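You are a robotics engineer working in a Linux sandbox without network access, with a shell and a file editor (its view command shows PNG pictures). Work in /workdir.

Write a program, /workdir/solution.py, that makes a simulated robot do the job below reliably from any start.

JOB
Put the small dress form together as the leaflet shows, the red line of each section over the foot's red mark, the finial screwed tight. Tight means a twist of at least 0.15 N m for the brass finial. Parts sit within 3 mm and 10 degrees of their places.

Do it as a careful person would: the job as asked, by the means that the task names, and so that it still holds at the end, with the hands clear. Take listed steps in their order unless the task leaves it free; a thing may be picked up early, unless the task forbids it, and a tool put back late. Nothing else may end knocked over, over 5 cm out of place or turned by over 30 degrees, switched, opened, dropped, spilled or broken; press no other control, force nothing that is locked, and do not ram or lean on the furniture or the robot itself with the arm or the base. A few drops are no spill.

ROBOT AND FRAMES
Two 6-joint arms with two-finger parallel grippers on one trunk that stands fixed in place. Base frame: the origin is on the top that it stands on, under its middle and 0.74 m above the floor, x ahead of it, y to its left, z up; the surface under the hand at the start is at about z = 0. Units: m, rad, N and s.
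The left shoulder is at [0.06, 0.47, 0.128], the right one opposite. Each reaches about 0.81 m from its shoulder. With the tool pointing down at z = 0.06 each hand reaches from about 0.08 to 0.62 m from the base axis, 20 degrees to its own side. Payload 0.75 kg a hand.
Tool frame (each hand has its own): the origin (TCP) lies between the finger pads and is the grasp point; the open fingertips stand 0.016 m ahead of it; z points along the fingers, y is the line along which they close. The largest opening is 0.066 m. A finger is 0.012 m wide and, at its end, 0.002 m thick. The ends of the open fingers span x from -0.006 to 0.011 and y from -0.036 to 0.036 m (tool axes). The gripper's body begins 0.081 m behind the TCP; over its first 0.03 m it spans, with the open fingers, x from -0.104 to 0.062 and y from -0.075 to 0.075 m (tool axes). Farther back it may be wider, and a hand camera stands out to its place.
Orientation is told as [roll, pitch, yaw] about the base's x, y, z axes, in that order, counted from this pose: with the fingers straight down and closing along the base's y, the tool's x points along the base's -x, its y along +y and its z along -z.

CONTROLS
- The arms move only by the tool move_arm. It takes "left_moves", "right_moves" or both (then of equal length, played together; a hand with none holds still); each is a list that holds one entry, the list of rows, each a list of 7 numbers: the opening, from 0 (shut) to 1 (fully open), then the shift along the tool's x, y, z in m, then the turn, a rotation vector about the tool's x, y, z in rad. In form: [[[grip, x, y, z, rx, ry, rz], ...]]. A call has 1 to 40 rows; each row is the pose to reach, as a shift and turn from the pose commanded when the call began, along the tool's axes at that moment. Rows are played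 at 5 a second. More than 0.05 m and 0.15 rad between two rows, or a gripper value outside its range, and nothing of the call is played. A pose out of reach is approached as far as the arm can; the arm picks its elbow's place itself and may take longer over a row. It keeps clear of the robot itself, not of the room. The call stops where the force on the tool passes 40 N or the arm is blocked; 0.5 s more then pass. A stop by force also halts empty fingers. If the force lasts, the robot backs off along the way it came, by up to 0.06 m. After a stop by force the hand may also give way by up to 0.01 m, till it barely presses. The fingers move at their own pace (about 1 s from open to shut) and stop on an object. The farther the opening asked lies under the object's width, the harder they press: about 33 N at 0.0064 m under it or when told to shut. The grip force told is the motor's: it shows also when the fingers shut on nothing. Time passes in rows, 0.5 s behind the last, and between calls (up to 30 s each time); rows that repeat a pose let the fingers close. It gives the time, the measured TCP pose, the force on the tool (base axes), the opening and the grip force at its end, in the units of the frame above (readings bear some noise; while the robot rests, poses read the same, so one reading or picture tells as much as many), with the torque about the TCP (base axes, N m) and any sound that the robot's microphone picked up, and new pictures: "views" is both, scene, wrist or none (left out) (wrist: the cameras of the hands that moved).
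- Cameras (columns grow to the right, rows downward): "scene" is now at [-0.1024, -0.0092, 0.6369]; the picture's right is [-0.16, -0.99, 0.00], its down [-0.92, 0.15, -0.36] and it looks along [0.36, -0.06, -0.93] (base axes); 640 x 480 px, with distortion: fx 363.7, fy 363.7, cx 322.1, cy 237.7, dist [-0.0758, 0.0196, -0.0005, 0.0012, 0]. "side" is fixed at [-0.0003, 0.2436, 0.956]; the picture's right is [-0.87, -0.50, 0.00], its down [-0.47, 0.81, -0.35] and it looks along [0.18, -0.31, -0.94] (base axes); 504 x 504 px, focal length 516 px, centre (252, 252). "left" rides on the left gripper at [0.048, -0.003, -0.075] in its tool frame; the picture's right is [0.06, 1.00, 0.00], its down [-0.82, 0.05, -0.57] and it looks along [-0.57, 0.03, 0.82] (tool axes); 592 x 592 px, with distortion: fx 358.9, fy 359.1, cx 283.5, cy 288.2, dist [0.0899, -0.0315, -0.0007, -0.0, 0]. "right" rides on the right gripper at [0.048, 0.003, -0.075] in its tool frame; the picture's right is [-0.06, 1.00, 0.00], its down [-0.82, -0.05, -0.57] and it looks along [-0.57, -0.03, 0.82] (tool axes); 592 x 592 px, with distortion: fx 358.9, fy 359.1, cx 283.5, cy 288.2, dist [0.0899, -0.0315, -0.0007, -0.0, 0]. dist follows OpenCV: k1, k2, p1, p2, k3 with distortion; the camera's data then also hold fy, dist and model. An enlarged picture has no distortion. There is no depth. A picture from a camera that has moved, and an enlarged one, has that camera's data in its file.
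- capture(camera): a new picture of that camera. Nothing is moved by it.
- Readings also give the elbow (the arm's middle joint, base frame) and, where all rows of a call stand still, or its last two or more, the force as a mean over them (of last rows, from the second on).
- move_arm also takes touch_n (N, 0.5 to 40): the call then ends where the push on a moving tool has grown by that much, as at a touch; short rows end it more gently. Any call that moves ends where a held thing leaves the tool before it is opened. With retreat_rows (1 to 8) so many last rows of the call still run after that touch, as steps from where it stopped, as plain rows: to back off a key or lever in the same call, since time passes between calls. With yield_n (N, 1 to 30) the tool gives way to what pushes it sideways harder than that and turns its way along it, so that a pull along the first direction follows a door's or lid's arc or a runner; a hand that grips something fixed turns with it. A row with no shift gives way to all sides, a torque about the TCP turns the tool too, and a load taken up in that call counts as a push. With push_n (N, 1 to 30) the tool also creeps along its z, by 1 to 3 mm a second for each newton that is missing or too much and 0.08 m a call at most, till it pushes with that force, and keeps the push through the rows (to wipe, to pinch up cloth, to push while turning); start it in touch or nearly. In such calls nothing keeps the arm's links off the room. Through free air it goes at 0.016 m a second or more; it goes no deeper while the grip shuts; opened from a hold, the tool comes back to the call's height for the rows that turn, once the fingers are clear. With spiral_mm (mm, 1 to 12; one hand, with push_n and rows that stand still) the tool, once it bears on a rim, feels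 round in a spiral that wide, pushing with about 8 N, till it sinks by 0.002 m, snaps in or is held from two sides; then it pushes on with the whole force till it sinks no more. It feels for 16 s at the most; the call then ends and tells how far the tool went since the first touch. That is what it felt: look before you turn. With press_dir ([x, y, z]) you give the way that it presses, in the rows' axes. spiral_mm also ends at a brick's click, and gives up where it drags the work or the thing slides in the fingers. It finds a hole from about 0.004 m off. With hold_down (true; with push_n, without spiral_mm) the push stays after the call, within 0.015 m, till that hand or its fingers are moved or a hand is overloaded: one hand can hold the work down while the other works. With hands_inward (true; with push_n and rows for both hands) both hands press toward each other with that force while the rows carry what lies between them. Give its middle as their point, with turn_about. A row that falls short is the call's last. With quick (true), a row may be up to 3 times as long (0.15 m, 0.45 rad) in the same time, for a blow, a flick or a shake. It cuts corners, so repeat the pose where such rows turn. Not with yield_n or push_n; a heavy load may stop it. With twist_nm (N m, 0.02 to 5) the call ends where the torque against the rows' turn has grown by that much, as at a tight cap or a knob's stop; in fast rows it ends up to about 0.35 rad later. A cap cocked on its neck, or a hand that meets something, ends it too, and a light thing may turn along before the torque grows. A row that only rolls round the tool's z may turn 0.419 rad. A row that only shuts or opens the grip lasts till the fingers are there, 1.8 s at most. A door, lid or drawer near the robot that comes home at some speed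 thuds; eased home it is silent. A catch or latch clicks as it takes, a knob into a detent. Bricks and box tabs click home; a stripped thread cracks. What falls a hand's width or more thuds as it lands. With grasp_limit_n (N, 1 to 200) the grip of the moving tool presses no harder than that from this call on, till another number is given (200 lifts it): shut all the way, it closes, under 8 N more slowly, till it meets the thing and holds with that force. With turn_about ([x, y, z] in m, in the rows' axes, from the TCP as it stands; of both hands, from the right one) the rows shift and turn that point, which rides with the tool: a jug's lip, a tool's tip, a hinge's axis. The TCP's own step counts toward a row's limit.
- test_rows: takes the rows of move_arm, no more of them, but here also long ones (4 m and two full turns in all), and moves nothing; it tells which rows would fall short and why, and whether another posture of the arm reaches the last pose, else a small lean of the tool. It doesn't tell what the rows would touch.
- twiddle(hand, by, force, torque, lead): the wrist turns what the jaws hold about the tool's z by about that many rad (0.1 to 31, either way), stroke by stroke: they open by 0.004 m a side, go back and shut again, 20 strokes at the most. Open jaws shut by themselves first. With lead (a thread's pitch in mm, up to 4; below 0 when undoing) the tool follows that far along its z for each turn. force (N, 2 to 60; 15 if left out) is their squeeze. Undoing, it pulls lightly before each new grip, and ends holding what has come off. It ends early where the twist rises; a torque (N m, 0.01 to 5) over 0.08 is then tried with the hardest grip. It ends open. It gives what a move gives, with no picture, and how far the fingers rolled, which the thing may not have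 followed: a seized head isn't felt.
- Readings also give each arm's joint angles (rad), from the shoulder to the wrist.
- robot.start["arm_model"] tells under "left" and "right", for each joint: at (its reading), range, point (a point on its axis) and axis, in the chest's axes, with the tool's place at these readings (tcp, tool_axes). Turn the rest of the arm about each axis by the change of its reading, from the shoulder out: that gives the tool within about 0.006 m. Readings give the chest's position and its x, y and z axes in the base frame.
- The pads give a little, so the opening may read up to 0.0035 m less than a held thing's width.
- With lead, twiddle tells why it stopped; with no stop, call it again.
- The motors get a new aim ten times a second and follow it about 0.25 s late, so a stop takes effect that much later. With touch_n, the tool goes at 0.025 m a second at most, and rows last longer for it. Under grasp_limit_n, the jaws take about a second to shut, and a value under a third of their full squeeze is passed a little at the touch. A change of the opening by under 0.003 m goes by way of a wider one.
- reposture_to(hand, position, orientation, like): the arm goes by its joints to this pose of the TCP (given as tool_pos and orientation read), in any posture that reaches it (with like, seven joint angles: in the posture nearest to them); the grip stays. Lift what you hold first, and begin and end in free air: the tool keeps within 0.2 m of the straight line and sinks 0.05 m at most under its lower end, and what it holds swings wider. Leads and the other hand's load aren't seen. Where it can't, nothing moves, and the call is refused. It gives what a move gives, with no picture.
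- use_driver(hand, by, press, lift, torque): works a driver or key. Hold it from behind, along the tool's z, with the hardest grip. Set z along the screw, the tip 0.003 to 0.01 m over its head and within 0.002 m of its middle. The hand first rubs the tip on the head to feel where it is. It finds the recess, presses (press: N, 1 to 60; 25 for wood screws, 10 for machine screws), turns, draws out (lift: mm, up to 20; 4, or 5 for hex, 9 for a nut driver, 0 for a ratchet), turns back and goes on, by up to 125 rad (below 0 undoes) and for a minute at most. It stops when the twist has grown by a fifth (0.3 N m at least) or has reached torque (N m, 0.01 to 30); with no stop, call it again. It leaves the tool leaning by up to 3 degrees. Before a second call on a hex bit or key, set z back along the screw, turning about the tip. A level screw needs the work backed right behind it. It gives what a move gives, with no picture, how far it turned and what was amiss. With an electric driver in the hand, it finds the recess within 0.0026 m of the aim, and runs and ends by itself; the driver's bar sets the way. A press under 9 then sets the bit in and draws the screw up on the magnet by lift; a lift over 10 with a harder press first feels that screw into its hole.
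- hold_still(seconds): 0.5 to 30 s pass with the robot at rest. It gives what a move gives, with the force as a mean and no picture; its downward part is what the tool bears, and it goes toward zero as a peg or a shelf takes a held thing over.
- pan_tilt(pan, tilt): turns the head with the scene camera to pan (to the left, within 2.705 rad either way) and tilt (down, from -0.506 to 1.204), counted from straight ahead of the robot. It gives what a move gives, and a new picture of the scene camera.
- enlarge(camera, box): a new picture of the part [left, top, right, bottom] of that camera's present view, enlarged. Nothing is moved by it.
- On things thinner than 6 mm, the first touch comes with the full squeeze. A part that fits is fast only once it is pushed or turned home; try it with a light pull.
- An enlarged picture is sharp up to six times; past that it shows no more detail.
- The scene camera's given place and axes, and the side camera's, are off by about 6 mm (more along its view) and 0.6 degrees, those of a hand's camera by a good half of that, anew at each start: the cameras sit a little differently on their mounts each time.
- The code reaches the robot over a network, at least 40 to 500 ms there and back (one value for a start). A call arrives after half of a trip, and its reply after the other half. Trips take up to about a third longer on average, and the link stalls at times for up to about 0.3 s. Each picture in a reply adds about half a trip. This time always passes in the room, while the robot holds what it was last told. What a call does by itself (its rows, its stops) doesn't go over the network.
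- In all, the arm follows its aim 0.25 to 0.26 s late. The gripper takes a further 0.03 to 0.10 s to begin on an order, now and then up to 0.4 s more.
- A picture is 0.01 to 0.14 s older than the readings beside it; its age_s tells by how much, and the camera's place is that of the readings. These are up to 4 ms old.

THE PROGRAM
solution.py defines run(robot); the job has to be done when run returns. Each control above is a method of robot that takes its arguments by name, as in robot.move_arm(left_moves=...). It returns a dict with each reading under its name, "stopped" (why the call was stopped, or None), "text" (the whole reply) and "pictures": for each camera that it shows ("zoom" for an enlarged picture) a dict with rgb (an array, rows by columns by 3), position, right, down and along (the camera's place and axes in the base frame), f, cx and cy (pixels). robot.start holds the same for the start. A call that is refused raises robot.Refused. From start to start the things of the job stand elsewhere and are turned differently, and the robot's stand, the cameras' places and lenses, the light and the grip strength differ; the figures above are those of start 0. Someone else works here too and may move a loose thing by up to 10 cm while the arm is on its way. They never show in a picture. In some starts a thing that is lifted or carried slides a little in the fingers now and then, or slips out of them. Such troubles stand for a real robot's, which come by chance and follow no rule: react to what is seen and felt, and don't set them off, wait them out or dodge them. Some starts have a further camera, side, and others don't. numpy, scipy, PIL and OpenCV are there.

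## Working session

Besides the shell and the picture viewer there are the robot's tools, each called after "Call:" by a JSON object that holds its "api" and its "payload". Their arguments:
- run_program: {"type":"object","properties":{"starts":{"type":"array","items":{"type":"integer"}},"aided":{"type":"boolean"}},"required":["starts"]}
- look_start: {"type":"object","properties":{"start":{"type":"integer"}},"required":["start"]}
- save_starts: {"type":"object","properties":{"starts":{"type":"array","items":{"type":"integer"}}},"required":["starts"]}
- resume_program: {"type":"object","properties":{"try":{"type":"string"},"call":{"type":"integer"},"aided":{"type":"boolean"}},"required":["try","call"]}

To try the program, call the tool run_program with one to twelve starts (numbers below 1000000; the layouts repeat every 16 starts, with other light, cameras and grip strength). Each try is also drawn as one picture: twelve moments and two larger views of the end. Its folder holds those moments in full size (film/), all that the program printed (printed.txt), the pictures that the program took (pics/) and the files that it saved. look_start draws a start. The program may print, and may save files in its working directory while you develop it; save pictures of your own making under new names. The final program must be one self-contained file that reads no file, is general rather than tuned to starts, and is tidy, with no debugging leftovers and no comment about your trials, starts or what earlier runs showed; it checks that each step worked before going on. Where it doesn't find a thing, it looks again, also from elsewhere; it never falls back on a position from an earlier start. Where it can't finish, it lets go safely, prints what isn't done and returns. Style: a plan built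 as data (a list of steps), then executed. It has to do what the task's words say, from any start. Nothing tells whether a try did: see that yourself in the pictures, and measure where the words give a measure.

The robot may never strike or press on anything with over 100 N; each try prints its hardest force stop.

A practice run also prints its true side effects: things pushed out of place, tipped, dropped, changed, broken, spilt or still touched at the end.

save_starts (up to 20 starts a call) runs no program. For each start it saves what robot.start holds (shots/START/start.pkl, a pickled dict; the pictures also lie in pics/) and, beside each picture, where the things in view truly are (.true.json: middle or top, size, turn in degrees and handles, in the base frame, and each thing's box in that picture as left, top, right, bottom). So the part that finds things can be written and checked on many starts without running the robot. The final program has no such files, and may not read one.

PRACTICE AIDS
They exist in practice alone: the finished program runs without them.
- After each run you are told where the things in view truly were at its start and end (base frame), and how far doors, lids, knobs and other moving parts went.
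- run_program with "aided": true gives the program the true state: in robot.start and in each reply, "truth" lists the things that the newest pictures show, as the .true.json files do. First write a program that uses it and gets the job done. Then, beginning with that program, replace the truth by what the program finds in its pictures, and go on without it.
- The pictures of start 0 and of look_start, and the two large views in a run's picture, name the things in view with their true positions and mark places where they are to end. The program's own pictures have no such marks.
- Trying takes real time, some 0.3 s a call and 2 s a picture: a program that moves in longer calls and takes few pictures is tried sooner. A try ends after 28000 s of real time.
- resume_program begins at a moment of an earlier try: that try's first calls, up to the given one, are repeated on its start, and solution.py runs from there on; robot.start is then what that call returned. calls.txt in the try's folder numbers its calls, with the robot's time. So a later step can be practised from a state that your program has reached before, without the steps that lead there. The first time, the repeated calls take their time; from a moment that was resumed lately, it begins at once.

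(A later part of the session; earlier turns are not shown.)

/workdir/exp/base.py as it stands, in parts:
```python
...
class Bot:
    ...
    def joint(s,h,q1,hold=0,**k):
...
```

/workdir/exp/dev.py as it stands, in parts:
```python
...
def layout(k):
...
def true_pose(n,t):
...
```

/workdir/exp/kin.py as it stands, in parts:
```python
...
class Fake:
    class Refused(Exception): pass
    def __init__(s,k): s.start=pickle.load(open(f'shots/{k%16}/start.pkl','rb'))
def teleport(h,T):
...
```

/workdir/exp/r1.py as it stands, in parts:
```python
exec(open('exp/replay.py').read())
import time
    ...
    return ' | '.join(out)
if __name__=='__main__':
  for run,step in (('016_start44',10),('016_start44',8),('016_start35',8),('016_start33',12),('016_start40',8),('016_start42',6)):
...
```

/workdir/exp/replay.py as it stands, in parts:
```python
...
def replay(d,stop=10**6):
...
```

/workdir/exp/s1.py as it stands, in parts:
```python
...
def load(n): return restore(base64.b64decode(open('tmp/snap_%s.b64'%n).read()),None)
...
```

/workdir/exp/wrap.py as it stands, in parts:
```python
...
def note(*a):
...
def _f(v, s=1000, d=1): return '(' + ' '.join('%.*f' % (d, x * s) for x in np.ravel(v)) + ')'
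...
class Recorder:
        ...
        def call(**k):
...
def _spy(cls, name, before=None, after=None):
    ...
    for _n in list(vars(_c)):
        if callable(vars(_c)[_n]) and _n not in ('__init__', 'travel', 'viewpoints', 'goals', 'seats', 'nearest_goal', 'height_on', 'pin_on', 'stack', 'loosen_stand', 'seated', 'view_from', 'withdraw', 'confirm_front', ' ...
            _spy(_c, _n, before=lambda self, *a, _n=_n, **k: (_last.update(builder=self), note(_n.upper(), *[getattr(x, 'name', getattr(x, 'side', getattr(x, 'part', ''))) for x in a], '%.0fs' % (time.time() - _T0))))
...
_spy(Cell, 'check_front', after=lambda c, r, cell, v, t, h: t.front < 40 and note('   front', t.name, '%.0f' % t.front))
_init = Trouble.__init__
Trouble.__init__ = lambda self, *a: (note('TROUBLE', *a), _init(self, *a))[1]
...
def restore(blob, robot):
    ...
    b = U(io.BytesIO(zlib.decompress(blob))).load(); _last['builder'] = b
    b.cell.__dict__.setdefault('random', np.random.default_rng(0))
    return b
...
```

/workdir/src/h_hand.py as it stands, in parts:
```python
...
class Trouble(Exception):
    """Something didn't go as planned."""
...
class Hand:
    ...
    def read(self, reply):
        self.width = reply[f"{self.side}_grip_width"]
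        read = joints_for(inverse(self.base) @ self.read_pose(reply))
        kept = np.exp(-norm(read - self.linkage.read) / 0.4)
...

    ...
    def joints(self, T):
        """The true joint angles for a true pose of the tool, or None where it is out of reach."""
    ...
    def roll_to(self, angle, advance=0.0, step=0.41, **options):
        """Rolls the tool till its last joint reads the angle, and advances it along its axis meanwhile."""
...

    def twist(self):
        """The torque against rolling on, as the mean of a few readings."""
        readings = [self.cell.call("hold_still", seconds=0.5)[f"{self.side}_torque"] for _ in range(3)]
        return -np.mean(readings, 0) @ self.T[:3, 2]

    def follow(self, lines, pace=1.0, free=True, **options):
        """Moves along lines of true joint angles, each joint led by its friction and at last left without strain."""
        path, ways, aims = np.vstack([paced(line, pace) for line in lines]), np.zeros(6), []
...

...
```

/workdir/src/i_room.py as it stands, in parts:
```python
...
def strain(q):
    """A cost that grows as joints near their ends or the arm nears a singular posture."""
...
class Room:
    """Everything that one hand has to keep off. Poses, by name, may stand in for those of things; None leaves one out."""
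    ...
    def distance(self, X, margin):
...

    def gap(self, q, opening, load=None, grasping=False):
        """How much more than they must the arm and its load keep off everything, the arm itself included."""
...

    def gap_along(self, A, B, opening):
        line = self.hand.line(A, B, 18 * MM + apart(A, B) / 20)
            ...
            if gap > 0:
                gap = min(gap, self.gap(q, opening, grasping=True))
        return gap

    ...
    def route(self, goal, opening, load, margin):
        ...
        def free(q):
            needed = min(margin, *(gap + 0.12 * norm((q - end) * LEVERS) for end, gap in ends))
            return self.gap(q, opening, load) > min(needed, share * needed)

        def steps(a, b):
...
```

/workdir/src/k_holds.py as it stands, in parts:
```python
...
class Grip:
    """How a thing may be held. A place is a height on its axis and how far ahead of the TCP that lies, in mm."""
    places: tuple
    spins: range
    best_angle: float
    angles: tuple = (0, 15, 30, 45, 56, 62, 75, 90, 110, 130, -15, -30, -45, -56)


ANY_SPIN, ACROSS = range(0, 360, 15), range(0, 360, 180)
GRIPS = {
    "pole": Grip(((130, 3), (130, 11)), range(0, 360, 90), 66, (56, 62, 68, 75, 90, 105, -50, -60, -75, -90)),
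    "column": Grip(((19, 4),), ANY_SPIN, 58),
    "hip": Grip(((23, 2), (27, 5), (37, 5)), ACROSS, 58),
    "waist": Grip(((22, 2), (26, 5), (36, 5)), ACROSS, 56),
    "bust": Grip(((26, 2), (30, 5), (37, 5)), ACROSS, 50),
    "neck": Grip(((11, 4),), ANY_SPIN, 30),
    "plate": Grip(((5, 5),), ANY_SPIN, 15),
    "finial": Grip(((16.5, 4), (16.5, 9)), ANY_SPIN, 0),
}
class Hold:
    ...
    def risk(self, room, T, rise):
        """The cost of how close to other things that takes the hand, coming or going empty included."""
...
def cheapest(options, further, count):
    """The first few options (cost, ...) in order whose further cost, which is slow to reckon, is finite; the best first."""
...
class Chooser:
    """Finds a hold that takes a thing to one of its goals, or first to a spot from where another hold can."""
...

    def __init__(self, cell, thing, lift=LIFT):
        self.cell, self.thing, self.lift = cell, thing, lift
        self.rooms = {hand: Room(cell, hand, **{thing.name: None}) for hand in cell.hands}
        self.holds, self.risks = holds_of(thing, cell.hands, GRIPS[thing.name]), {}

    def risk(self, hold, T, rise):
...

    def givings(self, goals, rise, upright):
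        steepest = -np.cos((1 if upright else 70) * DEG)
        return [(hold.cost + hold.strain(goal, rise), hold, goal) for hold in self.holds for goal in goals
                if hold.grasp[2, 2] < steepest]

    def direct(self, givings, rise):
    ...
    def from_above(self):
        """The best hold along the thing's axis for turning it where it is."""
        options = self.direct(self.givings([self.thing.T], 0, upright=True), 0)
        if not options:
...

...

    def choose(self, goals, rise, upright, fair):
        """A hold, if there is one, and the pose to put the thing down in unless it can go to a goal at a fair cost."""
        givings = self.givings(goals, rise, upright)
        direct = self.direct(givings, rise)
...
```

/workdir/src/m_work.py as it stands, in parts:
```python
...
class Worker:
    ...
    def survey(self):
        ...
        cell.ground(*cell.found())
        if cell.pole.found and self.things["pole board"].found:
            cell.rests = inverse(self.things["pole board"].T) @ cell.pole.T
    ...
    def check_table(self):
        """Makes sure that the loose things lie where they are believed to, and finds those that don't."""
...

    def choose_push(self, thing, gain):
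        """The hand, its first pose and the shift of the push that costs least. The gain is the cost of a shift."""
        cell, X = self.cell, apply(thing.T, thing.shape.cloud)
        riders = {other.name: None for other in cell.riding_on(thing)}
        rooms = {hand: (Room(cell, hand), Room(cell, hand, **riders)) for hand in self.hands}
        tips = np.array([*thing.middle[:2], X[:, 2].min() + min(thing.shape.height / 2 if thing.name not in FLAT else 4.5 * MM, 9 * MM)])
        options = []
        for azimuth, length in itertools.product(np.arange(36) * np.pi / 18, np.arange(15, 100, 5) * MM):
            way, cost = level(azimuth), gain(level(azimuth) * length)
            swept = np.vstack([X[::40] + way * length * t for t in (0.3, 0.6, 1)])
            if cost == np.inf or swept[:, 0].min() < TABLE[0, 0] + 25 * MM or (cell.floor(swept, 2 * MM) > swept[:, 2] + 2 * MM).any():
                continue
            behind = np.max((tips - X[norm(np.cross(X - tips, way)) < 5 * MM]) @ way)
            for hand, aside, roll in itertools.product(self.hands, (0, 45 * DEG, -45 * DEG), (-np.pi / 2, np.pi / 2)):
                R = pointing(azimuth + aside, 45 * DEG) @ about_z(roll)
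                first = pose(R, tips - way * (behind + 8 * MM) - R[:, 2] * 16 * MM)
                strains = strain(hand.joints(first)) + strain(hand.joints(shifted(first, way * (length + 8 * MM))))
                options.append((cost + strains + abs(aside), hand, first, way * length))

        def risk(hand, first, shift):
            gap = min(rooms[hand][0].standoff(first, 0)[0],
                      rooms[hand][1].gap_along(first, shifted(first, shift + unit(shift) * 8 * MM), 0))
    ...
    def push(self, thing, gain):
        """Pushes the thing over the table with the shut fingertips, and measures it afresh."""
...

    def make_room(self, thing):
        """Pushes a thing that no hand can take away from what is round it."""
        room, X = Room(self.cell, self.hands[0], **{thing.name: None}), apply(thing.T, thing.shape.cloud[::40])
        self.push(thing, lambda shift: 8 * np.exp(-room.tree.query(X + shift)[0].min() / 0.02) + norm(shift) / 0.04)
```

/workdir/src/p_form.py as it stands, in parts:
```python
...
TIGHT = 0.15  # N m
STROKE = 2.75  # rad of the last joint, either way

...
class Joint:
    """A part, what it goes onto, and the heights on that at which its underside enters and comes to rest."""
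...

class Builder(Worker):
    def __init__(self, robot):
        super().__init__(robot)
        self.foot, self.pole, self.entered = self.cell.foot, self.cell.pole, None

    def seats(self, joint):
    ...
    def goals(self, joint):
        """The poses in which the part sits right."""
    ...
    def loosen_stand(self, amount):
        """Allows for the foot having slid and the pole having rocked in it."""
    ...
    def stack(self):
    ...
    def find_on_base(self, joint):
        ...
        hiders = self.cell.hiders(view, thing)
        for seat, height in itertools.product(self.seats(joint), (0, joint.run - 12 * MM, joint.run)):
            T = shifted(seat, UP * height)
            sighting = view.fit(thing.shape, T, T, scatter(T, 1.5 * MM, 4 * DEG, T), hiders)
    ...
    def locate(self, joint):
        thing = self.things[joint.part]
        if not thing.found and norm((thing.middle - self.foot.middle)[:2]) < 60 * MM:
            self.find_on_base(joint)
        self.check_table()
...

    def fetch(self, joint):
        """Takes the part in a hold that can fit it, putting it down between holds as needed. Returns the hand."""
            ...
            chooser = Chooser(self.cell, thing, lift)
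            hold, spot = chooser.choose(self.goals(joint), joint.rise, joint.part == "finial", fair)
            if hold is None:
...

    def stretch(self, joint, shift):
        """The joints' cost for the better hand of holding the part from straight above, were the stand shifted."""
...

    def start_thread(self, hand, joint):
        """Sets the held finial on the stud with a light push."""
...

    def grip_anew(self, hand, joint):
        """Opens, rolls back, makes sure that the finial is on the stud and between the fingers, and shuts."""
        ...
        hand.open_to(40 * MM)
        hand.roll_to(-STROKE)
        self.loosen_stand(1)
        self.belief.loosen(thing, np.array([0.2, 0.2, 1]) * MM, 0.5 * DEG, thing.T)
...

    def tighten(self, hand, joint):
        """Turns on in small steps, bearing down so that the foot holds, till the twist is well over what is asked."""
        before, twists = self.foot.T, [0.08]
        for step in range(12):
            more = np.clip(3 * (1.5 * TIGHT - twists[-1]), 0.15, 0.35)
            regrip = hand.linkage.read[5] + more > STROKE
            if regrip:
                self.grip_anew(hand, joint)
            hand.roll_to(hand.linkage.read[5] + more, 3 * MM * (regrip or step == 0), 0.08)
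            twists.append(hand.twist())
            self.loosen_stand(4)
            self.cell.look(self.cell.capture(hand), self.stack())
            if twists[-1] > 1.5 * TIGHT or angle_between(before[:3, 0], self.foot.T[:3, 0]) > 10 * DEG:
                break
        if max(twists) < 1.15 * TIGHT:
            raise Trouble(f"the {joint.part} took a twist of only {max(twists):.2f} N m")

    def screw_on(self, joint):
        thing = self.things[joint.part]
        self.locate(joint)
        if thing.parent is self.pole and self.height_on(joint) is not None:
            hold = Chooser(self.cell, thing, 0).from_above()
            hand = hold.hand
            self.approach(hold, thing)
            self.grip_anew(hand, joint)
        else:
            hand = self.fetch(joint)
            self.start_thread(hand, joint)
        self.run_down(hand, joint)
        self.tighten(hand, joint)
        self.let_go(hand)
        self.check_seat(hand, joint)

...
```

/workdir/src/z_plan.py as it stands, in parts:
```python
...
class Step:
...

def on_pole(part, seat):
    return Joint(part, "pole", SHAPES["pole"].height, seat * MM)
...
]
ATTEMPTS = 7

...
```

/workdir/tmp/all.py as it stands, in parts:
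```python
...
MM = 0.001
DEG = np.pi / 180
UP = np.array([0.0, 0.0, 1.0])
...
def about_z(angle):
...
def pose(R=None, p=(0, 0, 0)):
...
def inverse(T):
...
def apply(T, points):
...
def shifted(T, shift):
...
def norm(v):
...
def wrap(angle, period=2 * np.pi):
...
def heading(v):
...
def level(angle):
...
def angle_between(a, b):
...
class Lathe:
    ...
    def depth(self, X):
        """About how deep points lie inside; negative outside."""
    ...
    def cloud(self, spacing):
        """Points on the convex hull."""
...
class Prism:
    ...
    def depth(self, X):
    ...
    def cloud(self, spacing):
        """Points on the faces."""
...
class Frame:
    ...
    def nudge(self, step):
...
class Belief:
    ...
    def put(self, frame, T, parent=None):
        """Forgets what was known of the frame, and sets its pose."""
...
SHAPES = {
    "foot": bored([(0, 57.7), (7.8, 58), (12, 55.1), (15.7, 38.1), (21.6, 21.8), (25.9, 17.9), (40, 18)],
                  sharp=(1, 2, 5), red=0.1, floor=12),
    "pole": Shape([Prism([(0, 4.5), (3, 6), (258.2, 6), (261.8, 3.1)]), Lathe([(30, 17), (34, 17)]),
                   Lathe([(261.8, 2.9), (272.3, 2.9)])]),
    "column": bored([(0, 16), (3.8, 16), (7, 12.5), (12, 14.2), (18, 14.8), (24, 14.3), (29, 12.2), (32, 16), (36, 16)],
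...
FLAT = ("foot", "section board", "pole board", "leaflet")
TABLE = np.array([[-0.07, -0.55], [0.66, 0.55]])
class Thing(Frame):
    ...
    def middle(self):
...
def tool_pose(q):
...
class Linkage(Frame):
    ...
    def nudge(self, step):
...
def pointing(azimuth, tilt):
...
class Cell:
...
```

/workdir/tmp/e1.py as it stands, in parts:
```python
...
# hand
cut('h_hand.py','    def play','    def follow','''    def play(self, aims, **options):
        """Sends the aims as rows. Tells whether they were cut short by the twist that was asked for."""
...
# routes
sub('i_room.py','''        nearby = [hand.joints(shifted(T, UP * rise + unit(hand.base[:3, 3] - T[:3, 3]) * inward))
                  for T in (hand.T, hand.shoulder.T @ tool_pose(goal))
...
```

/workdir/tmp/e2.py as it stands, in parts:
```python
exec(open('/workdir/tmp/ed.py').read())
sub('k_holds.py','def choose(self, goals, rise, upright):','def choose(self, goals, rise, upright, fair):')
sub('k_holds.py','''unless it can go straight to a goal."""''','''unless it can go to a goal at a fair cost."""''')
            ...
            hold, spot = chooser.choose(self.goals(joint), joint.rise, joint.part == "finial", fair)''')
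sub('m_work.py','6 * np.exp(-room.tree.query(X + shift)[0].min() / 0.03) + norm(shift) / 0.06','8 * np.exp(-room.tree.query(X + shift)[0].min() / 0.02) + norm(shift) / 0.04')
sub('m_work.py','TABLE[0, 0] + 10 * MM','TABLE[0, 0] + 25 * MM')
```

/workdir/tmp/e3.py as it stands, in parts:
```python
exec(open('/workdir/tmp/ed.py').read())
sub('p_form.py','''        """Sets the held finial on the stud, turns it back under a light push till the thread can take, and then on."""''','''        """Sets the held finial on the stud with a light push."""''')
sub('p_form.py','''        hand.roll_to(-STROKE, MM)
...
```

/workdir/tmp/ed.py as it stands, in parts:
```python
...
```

```bash
cd /workdir && python - <<'E'
exec(open('/workdir/tmp/ed.py').read())
# hand: twist
sub('h_hand.py','''        self.width = reply[f"{self.side}_grip_width"]
''','''        self.width, self.torque = reply[f"{self.side}_grip_width"], np.array(reply[f"{self.side}_torque"])
''')
cut('h_hand.py','    def twist(self):','    def follow(','''    def twist(self):
        """The torque against rolling on, as the mean of the last reading and a fresh one."""
        last = self.torque
        self.cell.call("hold_still", seconds=0.5)
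        return -(last + self.torque) / 2 @ self.T[:3, 2]

''')
# room: early exit
cut('i_room.py','    def gap(self','    def gap_along','''    def gap(self, q, opening, load=None, grasping=False, needed=-np.inf):
        """How much more than they must the arm and its load keep off everything, or any value under what is needed."""
        pieces = self.hand.pieces(q, opening)
        if load:
            pieces.append((load.shape, self.hand.shoulder.T @ tool_pose(q) @ load.local, 2 * MM))
        gap, clouds = self.FAR, []
        for shape, T, margin in reversed(pieces):
            X = apply(T, shape.cloud[::len(shape.cloud) // 1500 + 1])
            if grasping and shape in FINGERS.values():
                gap = min(gap, 2 * self.distance(X, margin) if self.height(X) > 0.7 * MM else -1.0)
            else:
                gap = min(gap, self.distance(X, margin), self.height(X) - margin)
            if gap < needed:
                return gap
            clouds.append(X)
        hand = np.vstack(clouds[:-3])[::5]
        folded = any(solid.depth(apply(inverse(T), hand)).max() > -margin
                     for shape, T, margin in pieces[:2] for solid in shape.solids)
        return -1.0 if folded else gap

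''')
sub('i_room.py','self.gap(q, opening, grasping=True))\n        return gap','self.gap(q, opening, grasping=True, needed=0))\n        return gap')
sub('i_room.py','''            return self.gap(q, opening, load) > min(needed, share * needed)
''','''            needed = min(needed, share * needed)
            return self.gap(q, opening, load, needed=needed) > needed
''')
# holds
sub('k_holds.py','''    "column": Grip(((19, 4),), ANY_SPIN, 58),''','''    "column": Grip(((19, 4), (19, 10)), ANY_SPIN, 58),''')
sub('k_holds.py','Grip(((11, 4),), ANY_SPIN, 30)','Grip(((11, 4), (11, 10)), ANY_SPIN, 30)')
sub('k_holds.py','Grip(((5, 5),), ANY_SPIN, 15)','Grip(((5, 5), (5, 12)), ANY_SPIN, 15)')
sub('k_holds.py','Grip(((16.5, 4), (16.5, 9)), ANY_SPIN, 0)','Grip(((16.5, 4), (16.5, 8), (16.5, 11)), ANY_SPIN, 0)')
sub('k_holds.py','''    def __init__(self, cell, thing, lift=LIFT):
        self.cell, self.thing, self.lift = cell, thing, lift
        self.rooms = {hand: Room(cell, hand, **{thing.name: None}) for hand in cell.hands}
''','''    def __init__(self, cell, thing, lift=LIFT, **poses):
        self.cell, self.thing, self.lift = cell, thing, lift
        self.rooms = {hand: Room(cell, hand, **{**poses, thing.name: None}) for hand in cell.hands}
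''')
sub('k_holds.py','''    def givings(self, goals, rise, upright):
        steepest = -np.cos((1 if upright else 70) * DEG)
        return [(hold.cost + hold.strain(goal, rise), hold, goal) for hold in self.holds for goal in goals
                if hold.grasp[2, 2] < steepest]
''','''    def givings(self, goals, rise):
        return [(hold.cost + hold.strain(goal, rise), hold, goal) for hold in self.holds for goal in goals
                if hold.grasp[2, 2] < -np.cos(GRIPS[self.thing.name].flattest * DEG)]

    def easiest(self, options, rise):
        """The cost, with its risk, of the best of these options (cost, hold, pose)."""
        return min([option[0] for option in cheapest(options, lambda hold, T: self.risk(hold, T, rise), 4)], default=np.inf)

    def cost_of_taking(self, T):
        """The cost of the best of a sample of holds, were the thing to lie at T."""
        holds = [hold for hold in self.holds if (T @ hold.grasp)[2, 2] < -np.cos(66 * DEG)]
        sample = np.random.default_rng(0).permutation(holds)[:120]
        return self.easiest([(hold.strain(T, self.lift) + hold.shakiness, hold, T) for hold in sample], self.lift)
''')
sub('k_holds.py','self.givings([self.thing.T], 0, upright=True)','self.givings([self.thing.T], 0)')
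sub('k_holds.py','def choose(self, goals, rise, upright, fair):','def choose(self, goals, rise, fair):')
sub('k_holds.py','givings = self.givings(goals, rise, upright)','givings = self.givings(goals, rise)')
sub('k_holds.py','''    """How a thing may be held. A place is a height on its axis and how far ahead of the TCP that lies, in mm."""
    places: tuple
    spins: range
    best_angle: float
''','''    """How a thing may be held. A place is a height on its axis and how far ahead of the TCP that lies, in mm.

    Angles are the tool's to that axis, in degrees: the best and the flattest for fitting the thing, and all to try.
    """
    places: tuple
    spins: range
    best_angle: float
    flattest: float = 70
''')
sub('k_holds.py','range(0, 360, 90), 66, (56','range(0, 360, 90), 66, 70, (56')
sub('k_holds.py','(16.5, 11)), ANY_SPIN, 0)','(16.5, 11)), ANY_SPIN, 0, 1)')
# pushes
cut('m_work.py','    def choose_push(','        def risk(hand, first, shift):','''    def choose_push(self, thing, gain):
        """The hand, its first pose and the shift of the push that costs least. The gain is the cost of a shift."""
        cell, X = self.cell, apply(thing.T, thing.shape.cloud)
        riders = {other.name: None for other in cell.riding_on(thing)}
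        rooms = {hand: (Room(cell, hand), Room(cell, hand, **riders)) for hand in self.hands}
        height = 4.5 * MM if thing.name in FLAT else min(thing.shape.height / 2, 9 * MM)
        tips, options = np.array([*thing.middle[:2], X[:, 2].min() + height]), []
        for azimuth, length in itertools.product(np.arange(24) * np.pi / 12, np.array([15, 24, 33, 42, 60, 80]) * MM):
            way = level(azimuth)
            swept = np.vstack([X[::40] + way * length * t for t in (0.3, 0.6, 1)])
            if swept[:, 0].min() < TABLE[0, 0] + 25 * MM or (cell.floor(swept, 2 * MM) > swept[:, 2] + 2 * MM).any():
                continue
            cost = gain(way * length)
            behind = np.max((tips - X[norm(np.cross(X - tips, way)) < 5 * MM]) @ way)
            for hand, aside, roll in itertools.product(self.hands, np.array([0, 20, -20, 45, -45]) * DEG, (-1, 1)):
                R = pointing(azimuth + aside, 45 * DEG) @ about_z(roll * np.pi / 2)
                first = pose(R, tips - way * (behind + 8 * MM) - R[:, 2] * 16 * MM)
                strains = strain(hand.joints(first)) + strain(hand.joints(shifted(first, way * (length + 8 * MM))))
                options.append((cost + strains + 2 * abs(aside), hand, first, way * length))

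''')
cut('m_work.py','    def make_room(',None,'''    def make_room(self, thing):
        """Pushes a thing that no hand can take to where one can, or at least away from what is round it."""
        chooser, X = Chooser(self.cell, thing), apply(thing.T, thing.shape.cloud[::40])

        def gain(shift):
            crowding = np.exp(-chooser.rooms[self.hands[0]].tree.query(X + shift)[0].min() / 0.02)
            return min(chooser.cost_of_taking(shifted(thing.T, shift)), 7) + 4 * crowding + norm(shift) / 0.04

        self.push(thing, gain)
''')
# form
sub('p_form.py','joint.rise, joint.part == "finial", fair)','joint.rise, fair)')
sub('p_form.py','''        self.foot, self.pole, self.entered = self.cell.foot, self.cell.pole, None
''','''        self.foot, self.pole, self.entered, self.pushed_by = self.cell.foot, self.cell.pole, None, np.zeros(3)
''')
sub('p_form.py','''        for seat, height in itertools.product(self.seats(joint), (0, joint.run - 12 * MM, joint.run)):
''','''        heights = np.unique(np.maximum(joint.run - np.array([0, 3.5 * MM, 7 * MM, 12 * MM, joint.run]), 0))
        for seat, height in itertools.product(self.seats(joint), heights):
''')
cut('p_form.py','    def stretch(','    def start_thread','''    def awkwardness(self, joint, shift):
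        """The cost of the best hold for fitting the part, were the stand shifted."""
        poses = {thing.name: shifted(thing.T, shift) if thing in self.stack() else None for thing in self.cell.found()}
        chooser = Chooser(self.cell, self.things[joint.part], **poses)
        return chooser.easiest(chooser.givings([shifted(self.goals(joint)[0], shift)], joint.rise), joint.rise)

    def bring_within_reach(self, joint, *later):
        """Pushes the foot a little where no hand can fit the part otherwise, minding the parts that come later."""
        def gain(shift):
            cost = self.awkwardness(joint, shift) if norm(self.pushed_by + shift) < 43 * MM else np.inf
            if cost < np.inf:
                cost += sum(min(self.awkwardness(other, shift), 6) for other in later)
            return cost + norm(shift) / 0.05

        self.check_table()
        if self.awkwardness(joint, np.zeros(3)) > AWKWARD and norm(self.pushed_by) < 25 * MM:
            before = self.foot.middle
            try:
                self.push(self.foot, gain)
            finally:
                self.pushed_by += self.foot.middle - before
        if self.awkwardness(joint, np.zeros(3)) == np.inf:
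            raise Trouble(f"the place for the {joint.part} is out of reach")

''')
sub('p_form.py','STROKE = 2.75','AWKWARD = 2.0  # the cost of a hold above which the stand is better moved\nSTROKE = 2.75')
cut('p_form.py','    def tighten(','    def screw_on','''    def tighten(self, hand, joint):
        """Turns on in small steps, bearing down so that the foot holds, till the twist is well over what is asked."""
        before, twists, width = self.foot.T, [0.1, 0.1], hand.width
        for step in range(14):
            more = np.clip(3 * (1.7 * TIGHT - twists[-1]), 0.15, 0.3)
            slipped = twists[-1] < twists[-2] - 0.04 or abs(hand.width - width) > 0.5 * MM
            regrip = slipped or hand.linkage.read[5] + more > STROKE
            if regrip:
                self.grip_anew(hand, joint)
                width = hand.width
            hand.roll_to(hand.linkage.read[5] + more, 3 * MM * (regrip or step == 0), 0.08)
            twists.append(hand.twist())
            self.loosen_stand(4)
            self.cell.look(self.cell.capture(hand), self.stack())
            if np.mean(twists[-2:]) > 1.45 * TIGHT or angle_between(before[:3, 0], self.foot.T[:3, 0]) > 8 * DEG:
                break
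        if np.mean(sorted(twists)[-2:]) < 1.2 * TIGHT:
            raise Trouble(f"the {joint.part} took a twist of only {max(twists):.2f} N m")
        self.tight = True

    def red_line_errors(self):
        """By how much each section's red line is turned from the foot's mark."""
        return [heading(self.foot.T[:3, :3].T @ thing.T[:3, 0]) for thing in self.stack()[1:] if len(thing.shape.red)]

    def turn_back(self, hand, joint):
        """Tightening turns the form through the play of its square holes. This brings the red line back over the mark."""
        self.grip_anew(hand, joint, hand.linkage.read[5].clip(-STROKE + 0.5, STROKE))
        hand.roll_to(hand.linkage.read[5] + np.clip(np.mean(self.red_line_errors()), -8 * DEG, 0), 0, 0.05)
        self.loosen_stand(4)

''')
sub('p_form.py','def grip_anew(self, hand, joint):','def grip_anew(self, hand, joint, roll=-STROKE):')
sub('p_form.py','        hand.roll_to(-STROKE)\n','        hand.roll_to(roll)\n')
sub('p_form.py','''        self.tighten(hand, joint)
''','''        self.tighten(hand, joint)
        self.turn_back(hand, joint)
''')
sub('p_form.py','        self.tight = True\n','')
cut('z_plan.py','def on_pole','ATTEMPTS','''POLE = Joint("pole", "foot", 40 * MM, 10 * MM)
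COLUMN, HIP, WAIST, BUST, NECK, PLATE, FINIAL = (
    Joint(part, "pole", SHAPES["pole"].height, seat * MM) for part, seat in
    [("column", 34), ("hip", 70), ("waist", 120), ("bust", 162), ("neck", 233), ("plate", 253), ("finial", 262)])

PLAN = [
    Step("clear the view", Builder.clear_view),
    Step("look over the table", Builder.survey),
    Step("learn the left arm's errors", Builder.calibrate, ("left",)),
    Step("learn the right arm's errors", Builder.calibrate, ("right",)),
    Step("stand the pole in the foot", Builder.fit, (POLE,)),
    Step("slide on the column", Builder.fit, (COLUMN,)),
    Step("bring the sections' places within reach", Builder.bring_within_reach, (HIP, BUST, FINIAL)),
    Step("slide on the hip section", Builder.fit, (HIP,)),
    Step("slide on the waist section", Builder.fit, (WAIST,)),
    Step("slide on the bust section", Builder.fit, (BUST,)),
    Step("slide on the neck piece", Builder.fit, (NECK,)),
    Step("slide on the neck plate", Builder.fit, (PLATE,)),
    Step("bring the top of the pole within reach", Builder.bring_within_reach, (FINIAL,)),
    Step("screw the finial on", Builder.screw_on, (FINIAL,)),
]
''')
sub('../exp/wrap.py',"'stretch', 'over_finial'","'awkwardness', 'red_line_errors', 'over_finial'")
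sub('../exp/wrap.py',"    b.cell.__dict__.setdefault","    b.__dict__.setdefault('pushed_by', np.zeros(3))\n    b.cell.__dict__.setdefault")
sub('../exp/wrap.py',"_init = Trouble.__init__","_spy(Builder, 'red_line_errors', after=lambda c, r, b: note('  red lines', _f(r, 57.3)))\n_spy(Builder, 'awkwardness', after=lambda c, r, b, j, s: norm(s) == 0 and note('  awkward', j.part, '%.2f' % r))\n_init = Trouble.__init__")
E
cat exp/dev.py; cat > exp/a1.py <<'E'
exec(open('exp/replay.py').read())
import time
class Fake:
    class Refused(Exception): pass
    def __init__(s,k): s.start=pickle.load(open(f'shots/{k%16}/start.pkl','rb'))
def teleport(h,T):
    h.linkage.read=h.joints(T); h.linkage.nudge(0)
def make(k):
    b=Builder(Fake(k)); c=b.cell; L=layout(k)
    for n,t in c.things.items():
        c.belief.put(t,shifted(true_pose(n,L[n]),UP*(.006 if 3<L[n]['tilt']<30 else 0))); t.found=True
    c.rests=inverse(c.things['pole board'].T)@c.pole.T
    for h in c.hands: teleport(h,h.rest)
    return b
def mount(b,j): b.belief.put(b.things[j.part],b.goals(j)[0],b.things[j.base])
if __name__=='__main__':
  for k in range(16):
    b=make(k); mount(b,POLE); mount(b,COLUMN); t=time.time()
    print(k,_f(b.foot.T[:2,3],d=0),'%.0f'%(heading(b.foot.T[:3,0])/DEG),['%.2f'%b.awkwardness(j,np.zeros(3)) for j in (HIP,WAIST,BUST,FINIAL)],'%.1fs'%(time.time()-t),flush=True)
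E
export LC_ALL=C OMP_NUM_THREADS=1; python exp/a1.py
```

```text
import sys,glob,json,pickle,time; sys.path.insert(0,'/workdir')
exec(compile(''.join(open(f).read() for f in sorted(glob.glob('/workdir/src/*.py'))),'/workdir/tmp/all.py','exec'))
open('/workdir/tmp/all.py','w').write(''.join(open(f).read() for f in sorted(glob.glob('/workdir/src/*.py'))))
from tools_m import montage
np.set_printoptions(precision=3,suppress=True,linewidth=200)
TN={'foot':'iron foot','pole':'square pole','column':'wooden column','hip':'hip section','waist':'waist section','bust':'bust section','neck':'neck piece','plate':'neck plate','finial':'brass finial','section board':'section board','pole board':'pole board','leaflet':'dress form leaflet'}
def loadpic(f):
    p=json.load(open(f[:-4]+'.json')); p={k:(np.array(v) if isinstance(v,list) else v) for k,v in p.items()}
    p['rgb']=cv2.imread(f)[:,:,::-1].copy(); return p
def layout(k):
    T={}
    for f in glob.glob(f'/workdir/shots/{k%16}/pics/*.true.json'):
        for t in json.load(open(f))['things']: T[t['name']]=t
    return {n:T[TN[n]] for n in TN}
def true_pose(n,t):
    shape=SHAPES[n]
    if n=='pole': R=about_z(t['yaw']*DEG)@turn([np.pi/2,0,0]); return pose(R,np.array(t['centre'])-R@[0,0,.1365])
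    R=about_z(t['yaw']*DEG); p=np.array(t['centre'])-R@(shape.middle*[1,1,0])*(n!='leaflet'); p[2]=t['foot_top_z'][0]; return pose(R,p)
def draw(view,items,hiders=(),s=1,gamma=.8,im=None):
    if im is None:
        im=(255*(view.rgb[:,:,::-1]/255.)**gamma).astype(np.uint8)
        if s!=1: im=cv2.resize(im,None,fx=s,fy=s,interpolation=cv2.INTER_CUBIC)
    for shape,T in items:
        t=view.trace(shape,T,[h for h in hiders if h[0] is not shape])
        if len(t):
            X,px,nr=view.lay(T,t); o,c=view.edges_across(px,nr,3); ok=((abs(o)<1.5)*c).max(1)>.2
            for p,k in zip(px,ok): cv2.circle(im,tuple(np.round(((p+.5)*s-.5)*8).astype(int).tolist()),6,(0,255,0) if k else (255,0,255),-1,cv2.LINE_AA,3)
    return im
0 (134 -20) -90 ['0.98', '1.14', '0.32', '1.65'] 1.5s
1 (190 -76) -91 ['0.47', '0.43', '0.25', '0.36'] 0.9s
2 (238 32) -28 ['0.16', '0.07', '0.13', 'inf'] 1.4s
3 (154 11) 107 ['0.26', '0.17', '0.17', 'inf'] 1.0s
4 (166 -35) 97 ['0.39', '0.32', '0.21', '1.07'] 1.1s
5 (139 -35) 104 ['0.31', '0.23', '0.18', '0.84'] 1.1s
6 (155 12) 168 ['0.91', '1.01', '0.46', 'inf'] 1.1s
7 (190 4) -91 ['0.48', '0.52', '0.25', 'inf'] 0.7s
8 (188 -60) -90 ['0.48', '0.44', '0.25', '0.55'] 1.1s
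9 (193 3) -92 ['0.43', '0.46', '0.24', 'inf'] 0.8s
10 (260 -44) -142 ['0.23', '0.19', '0.17', 'inf'] 0.8s
11 (181 -22) -117 ['0.13', '0.07', '0.14', 'inf'] 0.8s
12 (241 -36) 30 ['0.14', '0.08', '0.13', 'inf'] 0.9s
13 (142 -14) 26 ['0.15', '0.12', '0.14', 'inf'] 1.0s
14 (238 -20) -3 ['0.18', '0.13', '0.17', 'inf'] 1.0s
15 (232 35) -113 ['0.11', '0.05', '0.12', 'inf'] 0.8s
```

```bash
cd /workdir && python - <<'E'
exec(open('/workdir/tmp/ed.py').read())
cut('z_plan.py','POLE = Joint','PLAN = [','')
sub('z_plan.py','''    Step("bring the sections' places within reach", Builder.bring_within_reach, (HIP, BUST, FINIAL)),\n''','')
sub('z_plan.py','''    Step("bring the top of the pole within reach", Builder.bring_within_reach, (FINIAL,)),\n''','')
sub('p_form.py','''

class Builder(Worker):''','''

POLE = Joint("pole", "foot", 40 * MM, 10 * MM)
COLUMN, HIP, WAIST, BUST, NECK, PLATE, FINIAL = (
    Joint(part, "pole", SHAPES["pole"].height, seat * MM) for part, seat in
    [("column", 34), ("hip", 70), ("waist", 120), ("bust", 162), ("neck", 233), ("plate", 253), ("finial", 262)])


class Builder(Worker):''')
sub('p_form.py','''        self.foot, self.pole, self.entered, self.pushed_by = self.cell.foot, self.cell.pole, None, np.zeros(3)
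''','''        self.foot, self.pole = self.cell.foot, self.cell.pole
        self.entered, self.pushed_by, self.pushed_for = None, np.zeros(3), None
''')
s=open('src/p_form.py').read()
i=s.index('    def awkwardness('); j=s.index('    def start_thread')
s=s[:i]+s[j:]
s=s.replace('    def fetch(self, joint):','''    def awkwardness(self, joint, shift=0.0):
        """The cost of the best hold for fitting the part, were the stand shifted."""
        poses = {thing.name: shifted(thing.T, shift) if thing in self.stack() else None for thing in self.cell.found()}
        chooser = Chooser(self.cell, self.things[joint.part], **poses)
        return chooser.easiest(chooser.givings([shifted(self.goals(joint)[0], shift)], joint.rise), joint.rise)

    def bring_within_reach(self, joint):
        """Pushes the foot a little where the part is hard to fit otherwise, minding the parts that come later."""
        def gain(shift):
            cost = self.awkwardness(joint, shift) if norm(self.pushed_by + shift) < 43 * MM else np.inf
            later = [other for other in (BUST, FINIAL) if other.seat > joint.seat and cost < now]
            return cost + sum(min(self.awkwardness(other, shift), 4) for other in later) + norm(shift) / 0.05 \\
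                if cost < now else np.inf

        now, before = self.awkwardness(joint), self.foot.middle
        if now == np.inf or now > AWKWARD and self.pushed_for is not joint and norm(self.pushed_by) < 20 * MM:
            self.pushed_for = joint
            try:
                self.push(self.foot, gain)
            finally:
                self.pushed_by += self.foot.middle - before

    def fetch(self, joint):''')
s=s.replace('''            cost = self.awkwardness(joint, shift) if norm(self.pushed_by + shift) < 43 * MM else np.inf
            later = [other for other in (BUST, FINIAL) if other.seat > joint.seat and cost < now]
            return cost + sum(min(self.awkwardness(other, shift), 4) for other in later) + norm(shift) / 0.05 \\
                if cost < now else np.inf
''','''            cost = self.awkwardness(joint, shift) if norm(self.pushed_by + shift) < 43 * MM else np.inf
            if cost >= now:
                return np.inf
            later = [self.awkwardness(other, shift) for other in (BUST, FINIAL) if other.seat > joint.seat]
            return cost + np.minimum(later, 4).sum() + norm(shift) / 0.05
''')
s=s.replace('''        thing = self.things[joint.part]
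        for fair in (3.5''','''        thing = self.things[joint.part]
        self.bring_within_reach(joint)
        for fair in (3.5''')
s=s.replace('AWKWARD = 2.0','AWKWARD = 0.85')
open('src/p_form.py','w').write(s)
sub('../exp/wrap.py',"lambda c, r, b, j, s: norm(s) == 0 and","lambda c, r, b, j, s=None: s is None and")
sub('../exp/wrap.py',"b.__dict__.setdefault('pushed_by', np.zeros(3))","b.__dict__.setdefault('pushed_by', np.zeros(3)); b.__dict__.setdefault('pushed_for', None)")
E
cat > exp/kin.py <<'E'
# planner on the true layouts, without a robot
exec(open('exp/a1.py').read().split("if __name__")[0])
def desc(h): return '%s%d/%d'%(h.hand.side[0],np.round(np.degrees(np.arccos(-h.grasp[2,2]))*np.sign(-h.grasp[2,0]+1e-9)),round(h.shakiness/.8))
def dry(b,joints=(POLE,COLUMN,HIP,WAIST,BUST,NECK,PLATE,FINIAL)):
    out=[]
    def push(t,g):
        hand,first,shift=b.choose_push(t,g); out.append('PUSH-%s-%s(%d,%d)@%d'%(t.name,hand.side[0],*shift[:2]*1000,wrap(heading(first[:3,2])-heading(shift))/DEG)); t.local=shifted(t.local,shift)
    def pick(hold,t,lift):
        out.append(desc(hold)); hold.hand.held=t
    def set_down(hand,T): out.append('>(%d,%d)'%tuple(T[:2,3]*1000)); b.belief.put(hand.held,T); hand.held=None
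    b.push,b.pick,b.set_down=push,pick,set_down; b.withdraw=b.locate=lambda *a:None
    for j in joints:
        t0=time.time(); out.append('| '+j.part[:3])
        try: b.fetch(j).held=None
        except Trouble as e: out.append('X:'+str(e))
        mount(b,j)
        if time.time()-t0>6: out.append('%.0fs'%(time.time()-t0))
    return ' '.join(out)
if __name__=='__main__':
  for k in range(int(sys.argv[1]),int(sys.argv[2])): print(k,dry(make(k)),flush=True)
E
export LC_ALL=C OMP_NUM_THREADS=1; (python exp/kin.py 0 8 > tmp/k1.txt 2>&1 &); python exp/kin.py 8 16 > tmp/k2.txt 2>&1; sleep 20; cat tmp/k1.txt tmp/k2.txt
```

```text
Still running in the background as job /tmp/bash_jobs.1000/c664e661071d (pid 5413).
```

```bash
cd /workdir; cat tmp/k1.txt tmp/k2.txt; ps aux | grep "exp/" | grep -v grep; cat /tmp/bash_jobs.1000/c664e661071d/rc /tmp/bash_jobs.1000/c664e661071d/stderr 2>/dev/null; grep -n "def bring_within_reach" -A22 src/p_form.py
```

```text
0 | pol r62/0 | col r56/0 | hip PUSH-foot-r(0,15)@20 l0/0 >(79,220) l56/0 76s | wai PUSH-foot-r(3,14)@-20 r45/0 62s | bus l-15/0 >(202,196) l45/0 | nec l45/0 12s | pla l15/0 | fin PUSH-foot-r(-10,10)@0 r0/0 >(300,-19) l0/0 22s
1 | pol r68/0 | col r56/0 | hip l56/0 | wai l45/0 | bus PUSH-bust-l(-51,-29)@-44 l-15/0 >(142,196) l45/0 43s | nec PUSH-foot-l(-10,-10)@0 r30/0 49s | pla PUSH-foot-l(-10,-10)@0 l45/0 37s | fin r0/1
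2 | pol r68/0 | col r56/0 | hip l56/0 | wai l-15/0 >(260,259) l56/0 | bus l30/0 | nec PUSH-foot-r(-20,36)@0 r45/0 50s | pla l15/0 | fin l0/0
3 | pol r68/0 | col r56/0 | hip l0/0 >(300,80) r56/0 | wai l45/0 | bus r56/0 | nec PUSH-foot-r(-16,28)@0 r30/0 53s | pla l15/0 | fin r-15/0 >(300,20) l0/0 8s
4 | pol r68/0 | col r56/0 | hip l-15/0 >(140,199) r56/0 | wai l-45/0 >(99,219) l45/0 | bus l45/0 | nec PUSH-foot-l(-7,-12)@0 r30/0 49s | pla PUSH-foot-l(-10,-10)@0 l30/0 36s | fin r-30/0 >(160,-199) r0/0 10s
5 | pol r68/0 | col r56/0 | hip l0/0 >(340,60) r56/0 | wai l45/0 | bus l30/0 | nec PUSH-foot-l(-12,-7)@0 r30/0 52s | pla PUSH-foot-l(-12,-7)@0 l-30/0 36s | fin l-15/0 >(280,-19) r0/0 9s
6 | pol r68/0 | col r56/0 | hip PUSH-foot-l(-21,-36)@0 l-15/0 >(200,120) r56/0 67s | wai l-30/0 >(199,119) r56/0 | bus l0/0 >(216,97) r56/0 | nec l30/0 | pla l30/0 | fin r0/0
7 | pol r68/0 | col r56/0 | hip l-15/0 >(199,260) l56/0 | wai l0/0 >(240,199) l56/0 | bus r45/0 | nec PUSH-foot-l(-21,-36)@0 l30/0 45s | pla l30/0 | fin r0/0
8 | pol r62/1 | col l56/1 12s | hip PUSH-hip-l(77,-20)@45 l-15/0 >(338,320) l56/0 48s | wai l45/0 | bus l45/0 | nec PUSH-foot-l(-10,-10)@0 l30/0 50s | pla PUSH-foot-l(-10,-10)@0 r30/0 35s | fin r0/0
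9 | pol r68/0 | col l56/0 7s | hip l-15/0 >(379,320) l56/0 | wai r45/0 | bus l30/0 | nec PUSH-foot-r(-20,36)@0 r30/0 45s | pla l15/0 | fin r-30/2 >(320,0) l0/0 11s
10 | pol r68/0 | col r56/0 10s | hip l-15/0 >(159,180) r56/0 | wai l-15/0 >(80,180) r56/0 | bus l-15/0 >(123,222) r56/0 | nec PUSH-foot-l(-16,-28)@0 r15/0 53s | pla r30/0 | fin r0/0
11 | pol r62/0 | col r56/0 | hip l56/0 | wai l15/0 >(320,59) l56/0 | bus l45/0 | nec PUSH-foot-l(-23,-23)@0 r15/0 51s | pla l30/0 | fin r-30/0 >(160,-219) r0/0 9s
12 | pol r62/0 | col r56/0 | hip l-15/0 >(381,120) r56/0 | wai l-15/0 >(219,140) r56/0 | bus l-15/0 >(197,163) r45/0 | nec PUSH-foot-l(-16,-28)@0 r30/0 47s | pla r15/0 | fin r0/0
13 | pol r68/0 | col r56/0 8s | hip l56/0 | wai l15/0 >(100,180) l56/0 | bus l-45/0 | nec PUSH-foot-l(-20,-11)@0 r30/0 53s | pla l-30/1 >(80,220) l30/0 9s | fin l-15/0 >(280,0) r0/0 10s
14 | pol r62/0 | col r56/0 | hip l-15/0 >(358,300) l56/0 | wai r45/0 | bus l45/0 | nec PUSH-foot-l(-21,-36)@0 r30/0 49s | pla l-30/0 | fin r0/0
15 | pol r62/0 | col r56/0 | hip l56/0 | wai l-15/0 >(80,179) l56/0 | bus l45/0 | nec PUSH-foot-r(-16,28)@0 r45/0 43s | pla l15/0 | fin l0/0
0
184:    def bring_within_reach(self, joint):
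185-        """Pushes the foot a little where the part is hard to fit otherwise, minding the parts that come later."""
186-        def gain(shift):
187-            cost = self.awkwardness(joint, shift) if norm(self.pushed_by + shift) < 43 * MM else np.inf
188-            if cost >= now:
189-                return np.inf
190-            later = [self.awkwardness(other, shift) for other in (BUST, FINIAL) if other.seat > joint.seat]
191-            return cost + np.minimum(later, 4).sum() + norm(shift) / 0.05
192-
193-        now, before = self.awkwardness(joint), self.foot.middle
194-        if now == np.inf or now > AWKWARD and self.pushed_for is not joint and norm(self.pushed_by) < 20 * MM:
195-            self.pushed_for = joint
196-            try:
197-                self.push(self.foot, gain)
198-            finally:
199-                self.pushed_by += self.foot.middle - before
200-
201-    def fetch(self, joint):
202-        """Takes the part in a hold that can fit it, putting it down between holds as needed. Returns the hand."""
203-        thing = self.things[joint.part]
204-        self.bring_within_reach(joint)
205-        for fair in (3.5, 5, 7, np.inf, np.inf):
206-            lift = Chooser.LIFT if thing.parent is None else (self.nearest_goal(joint) - thing.T)[2, 3] + joint.rise
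```

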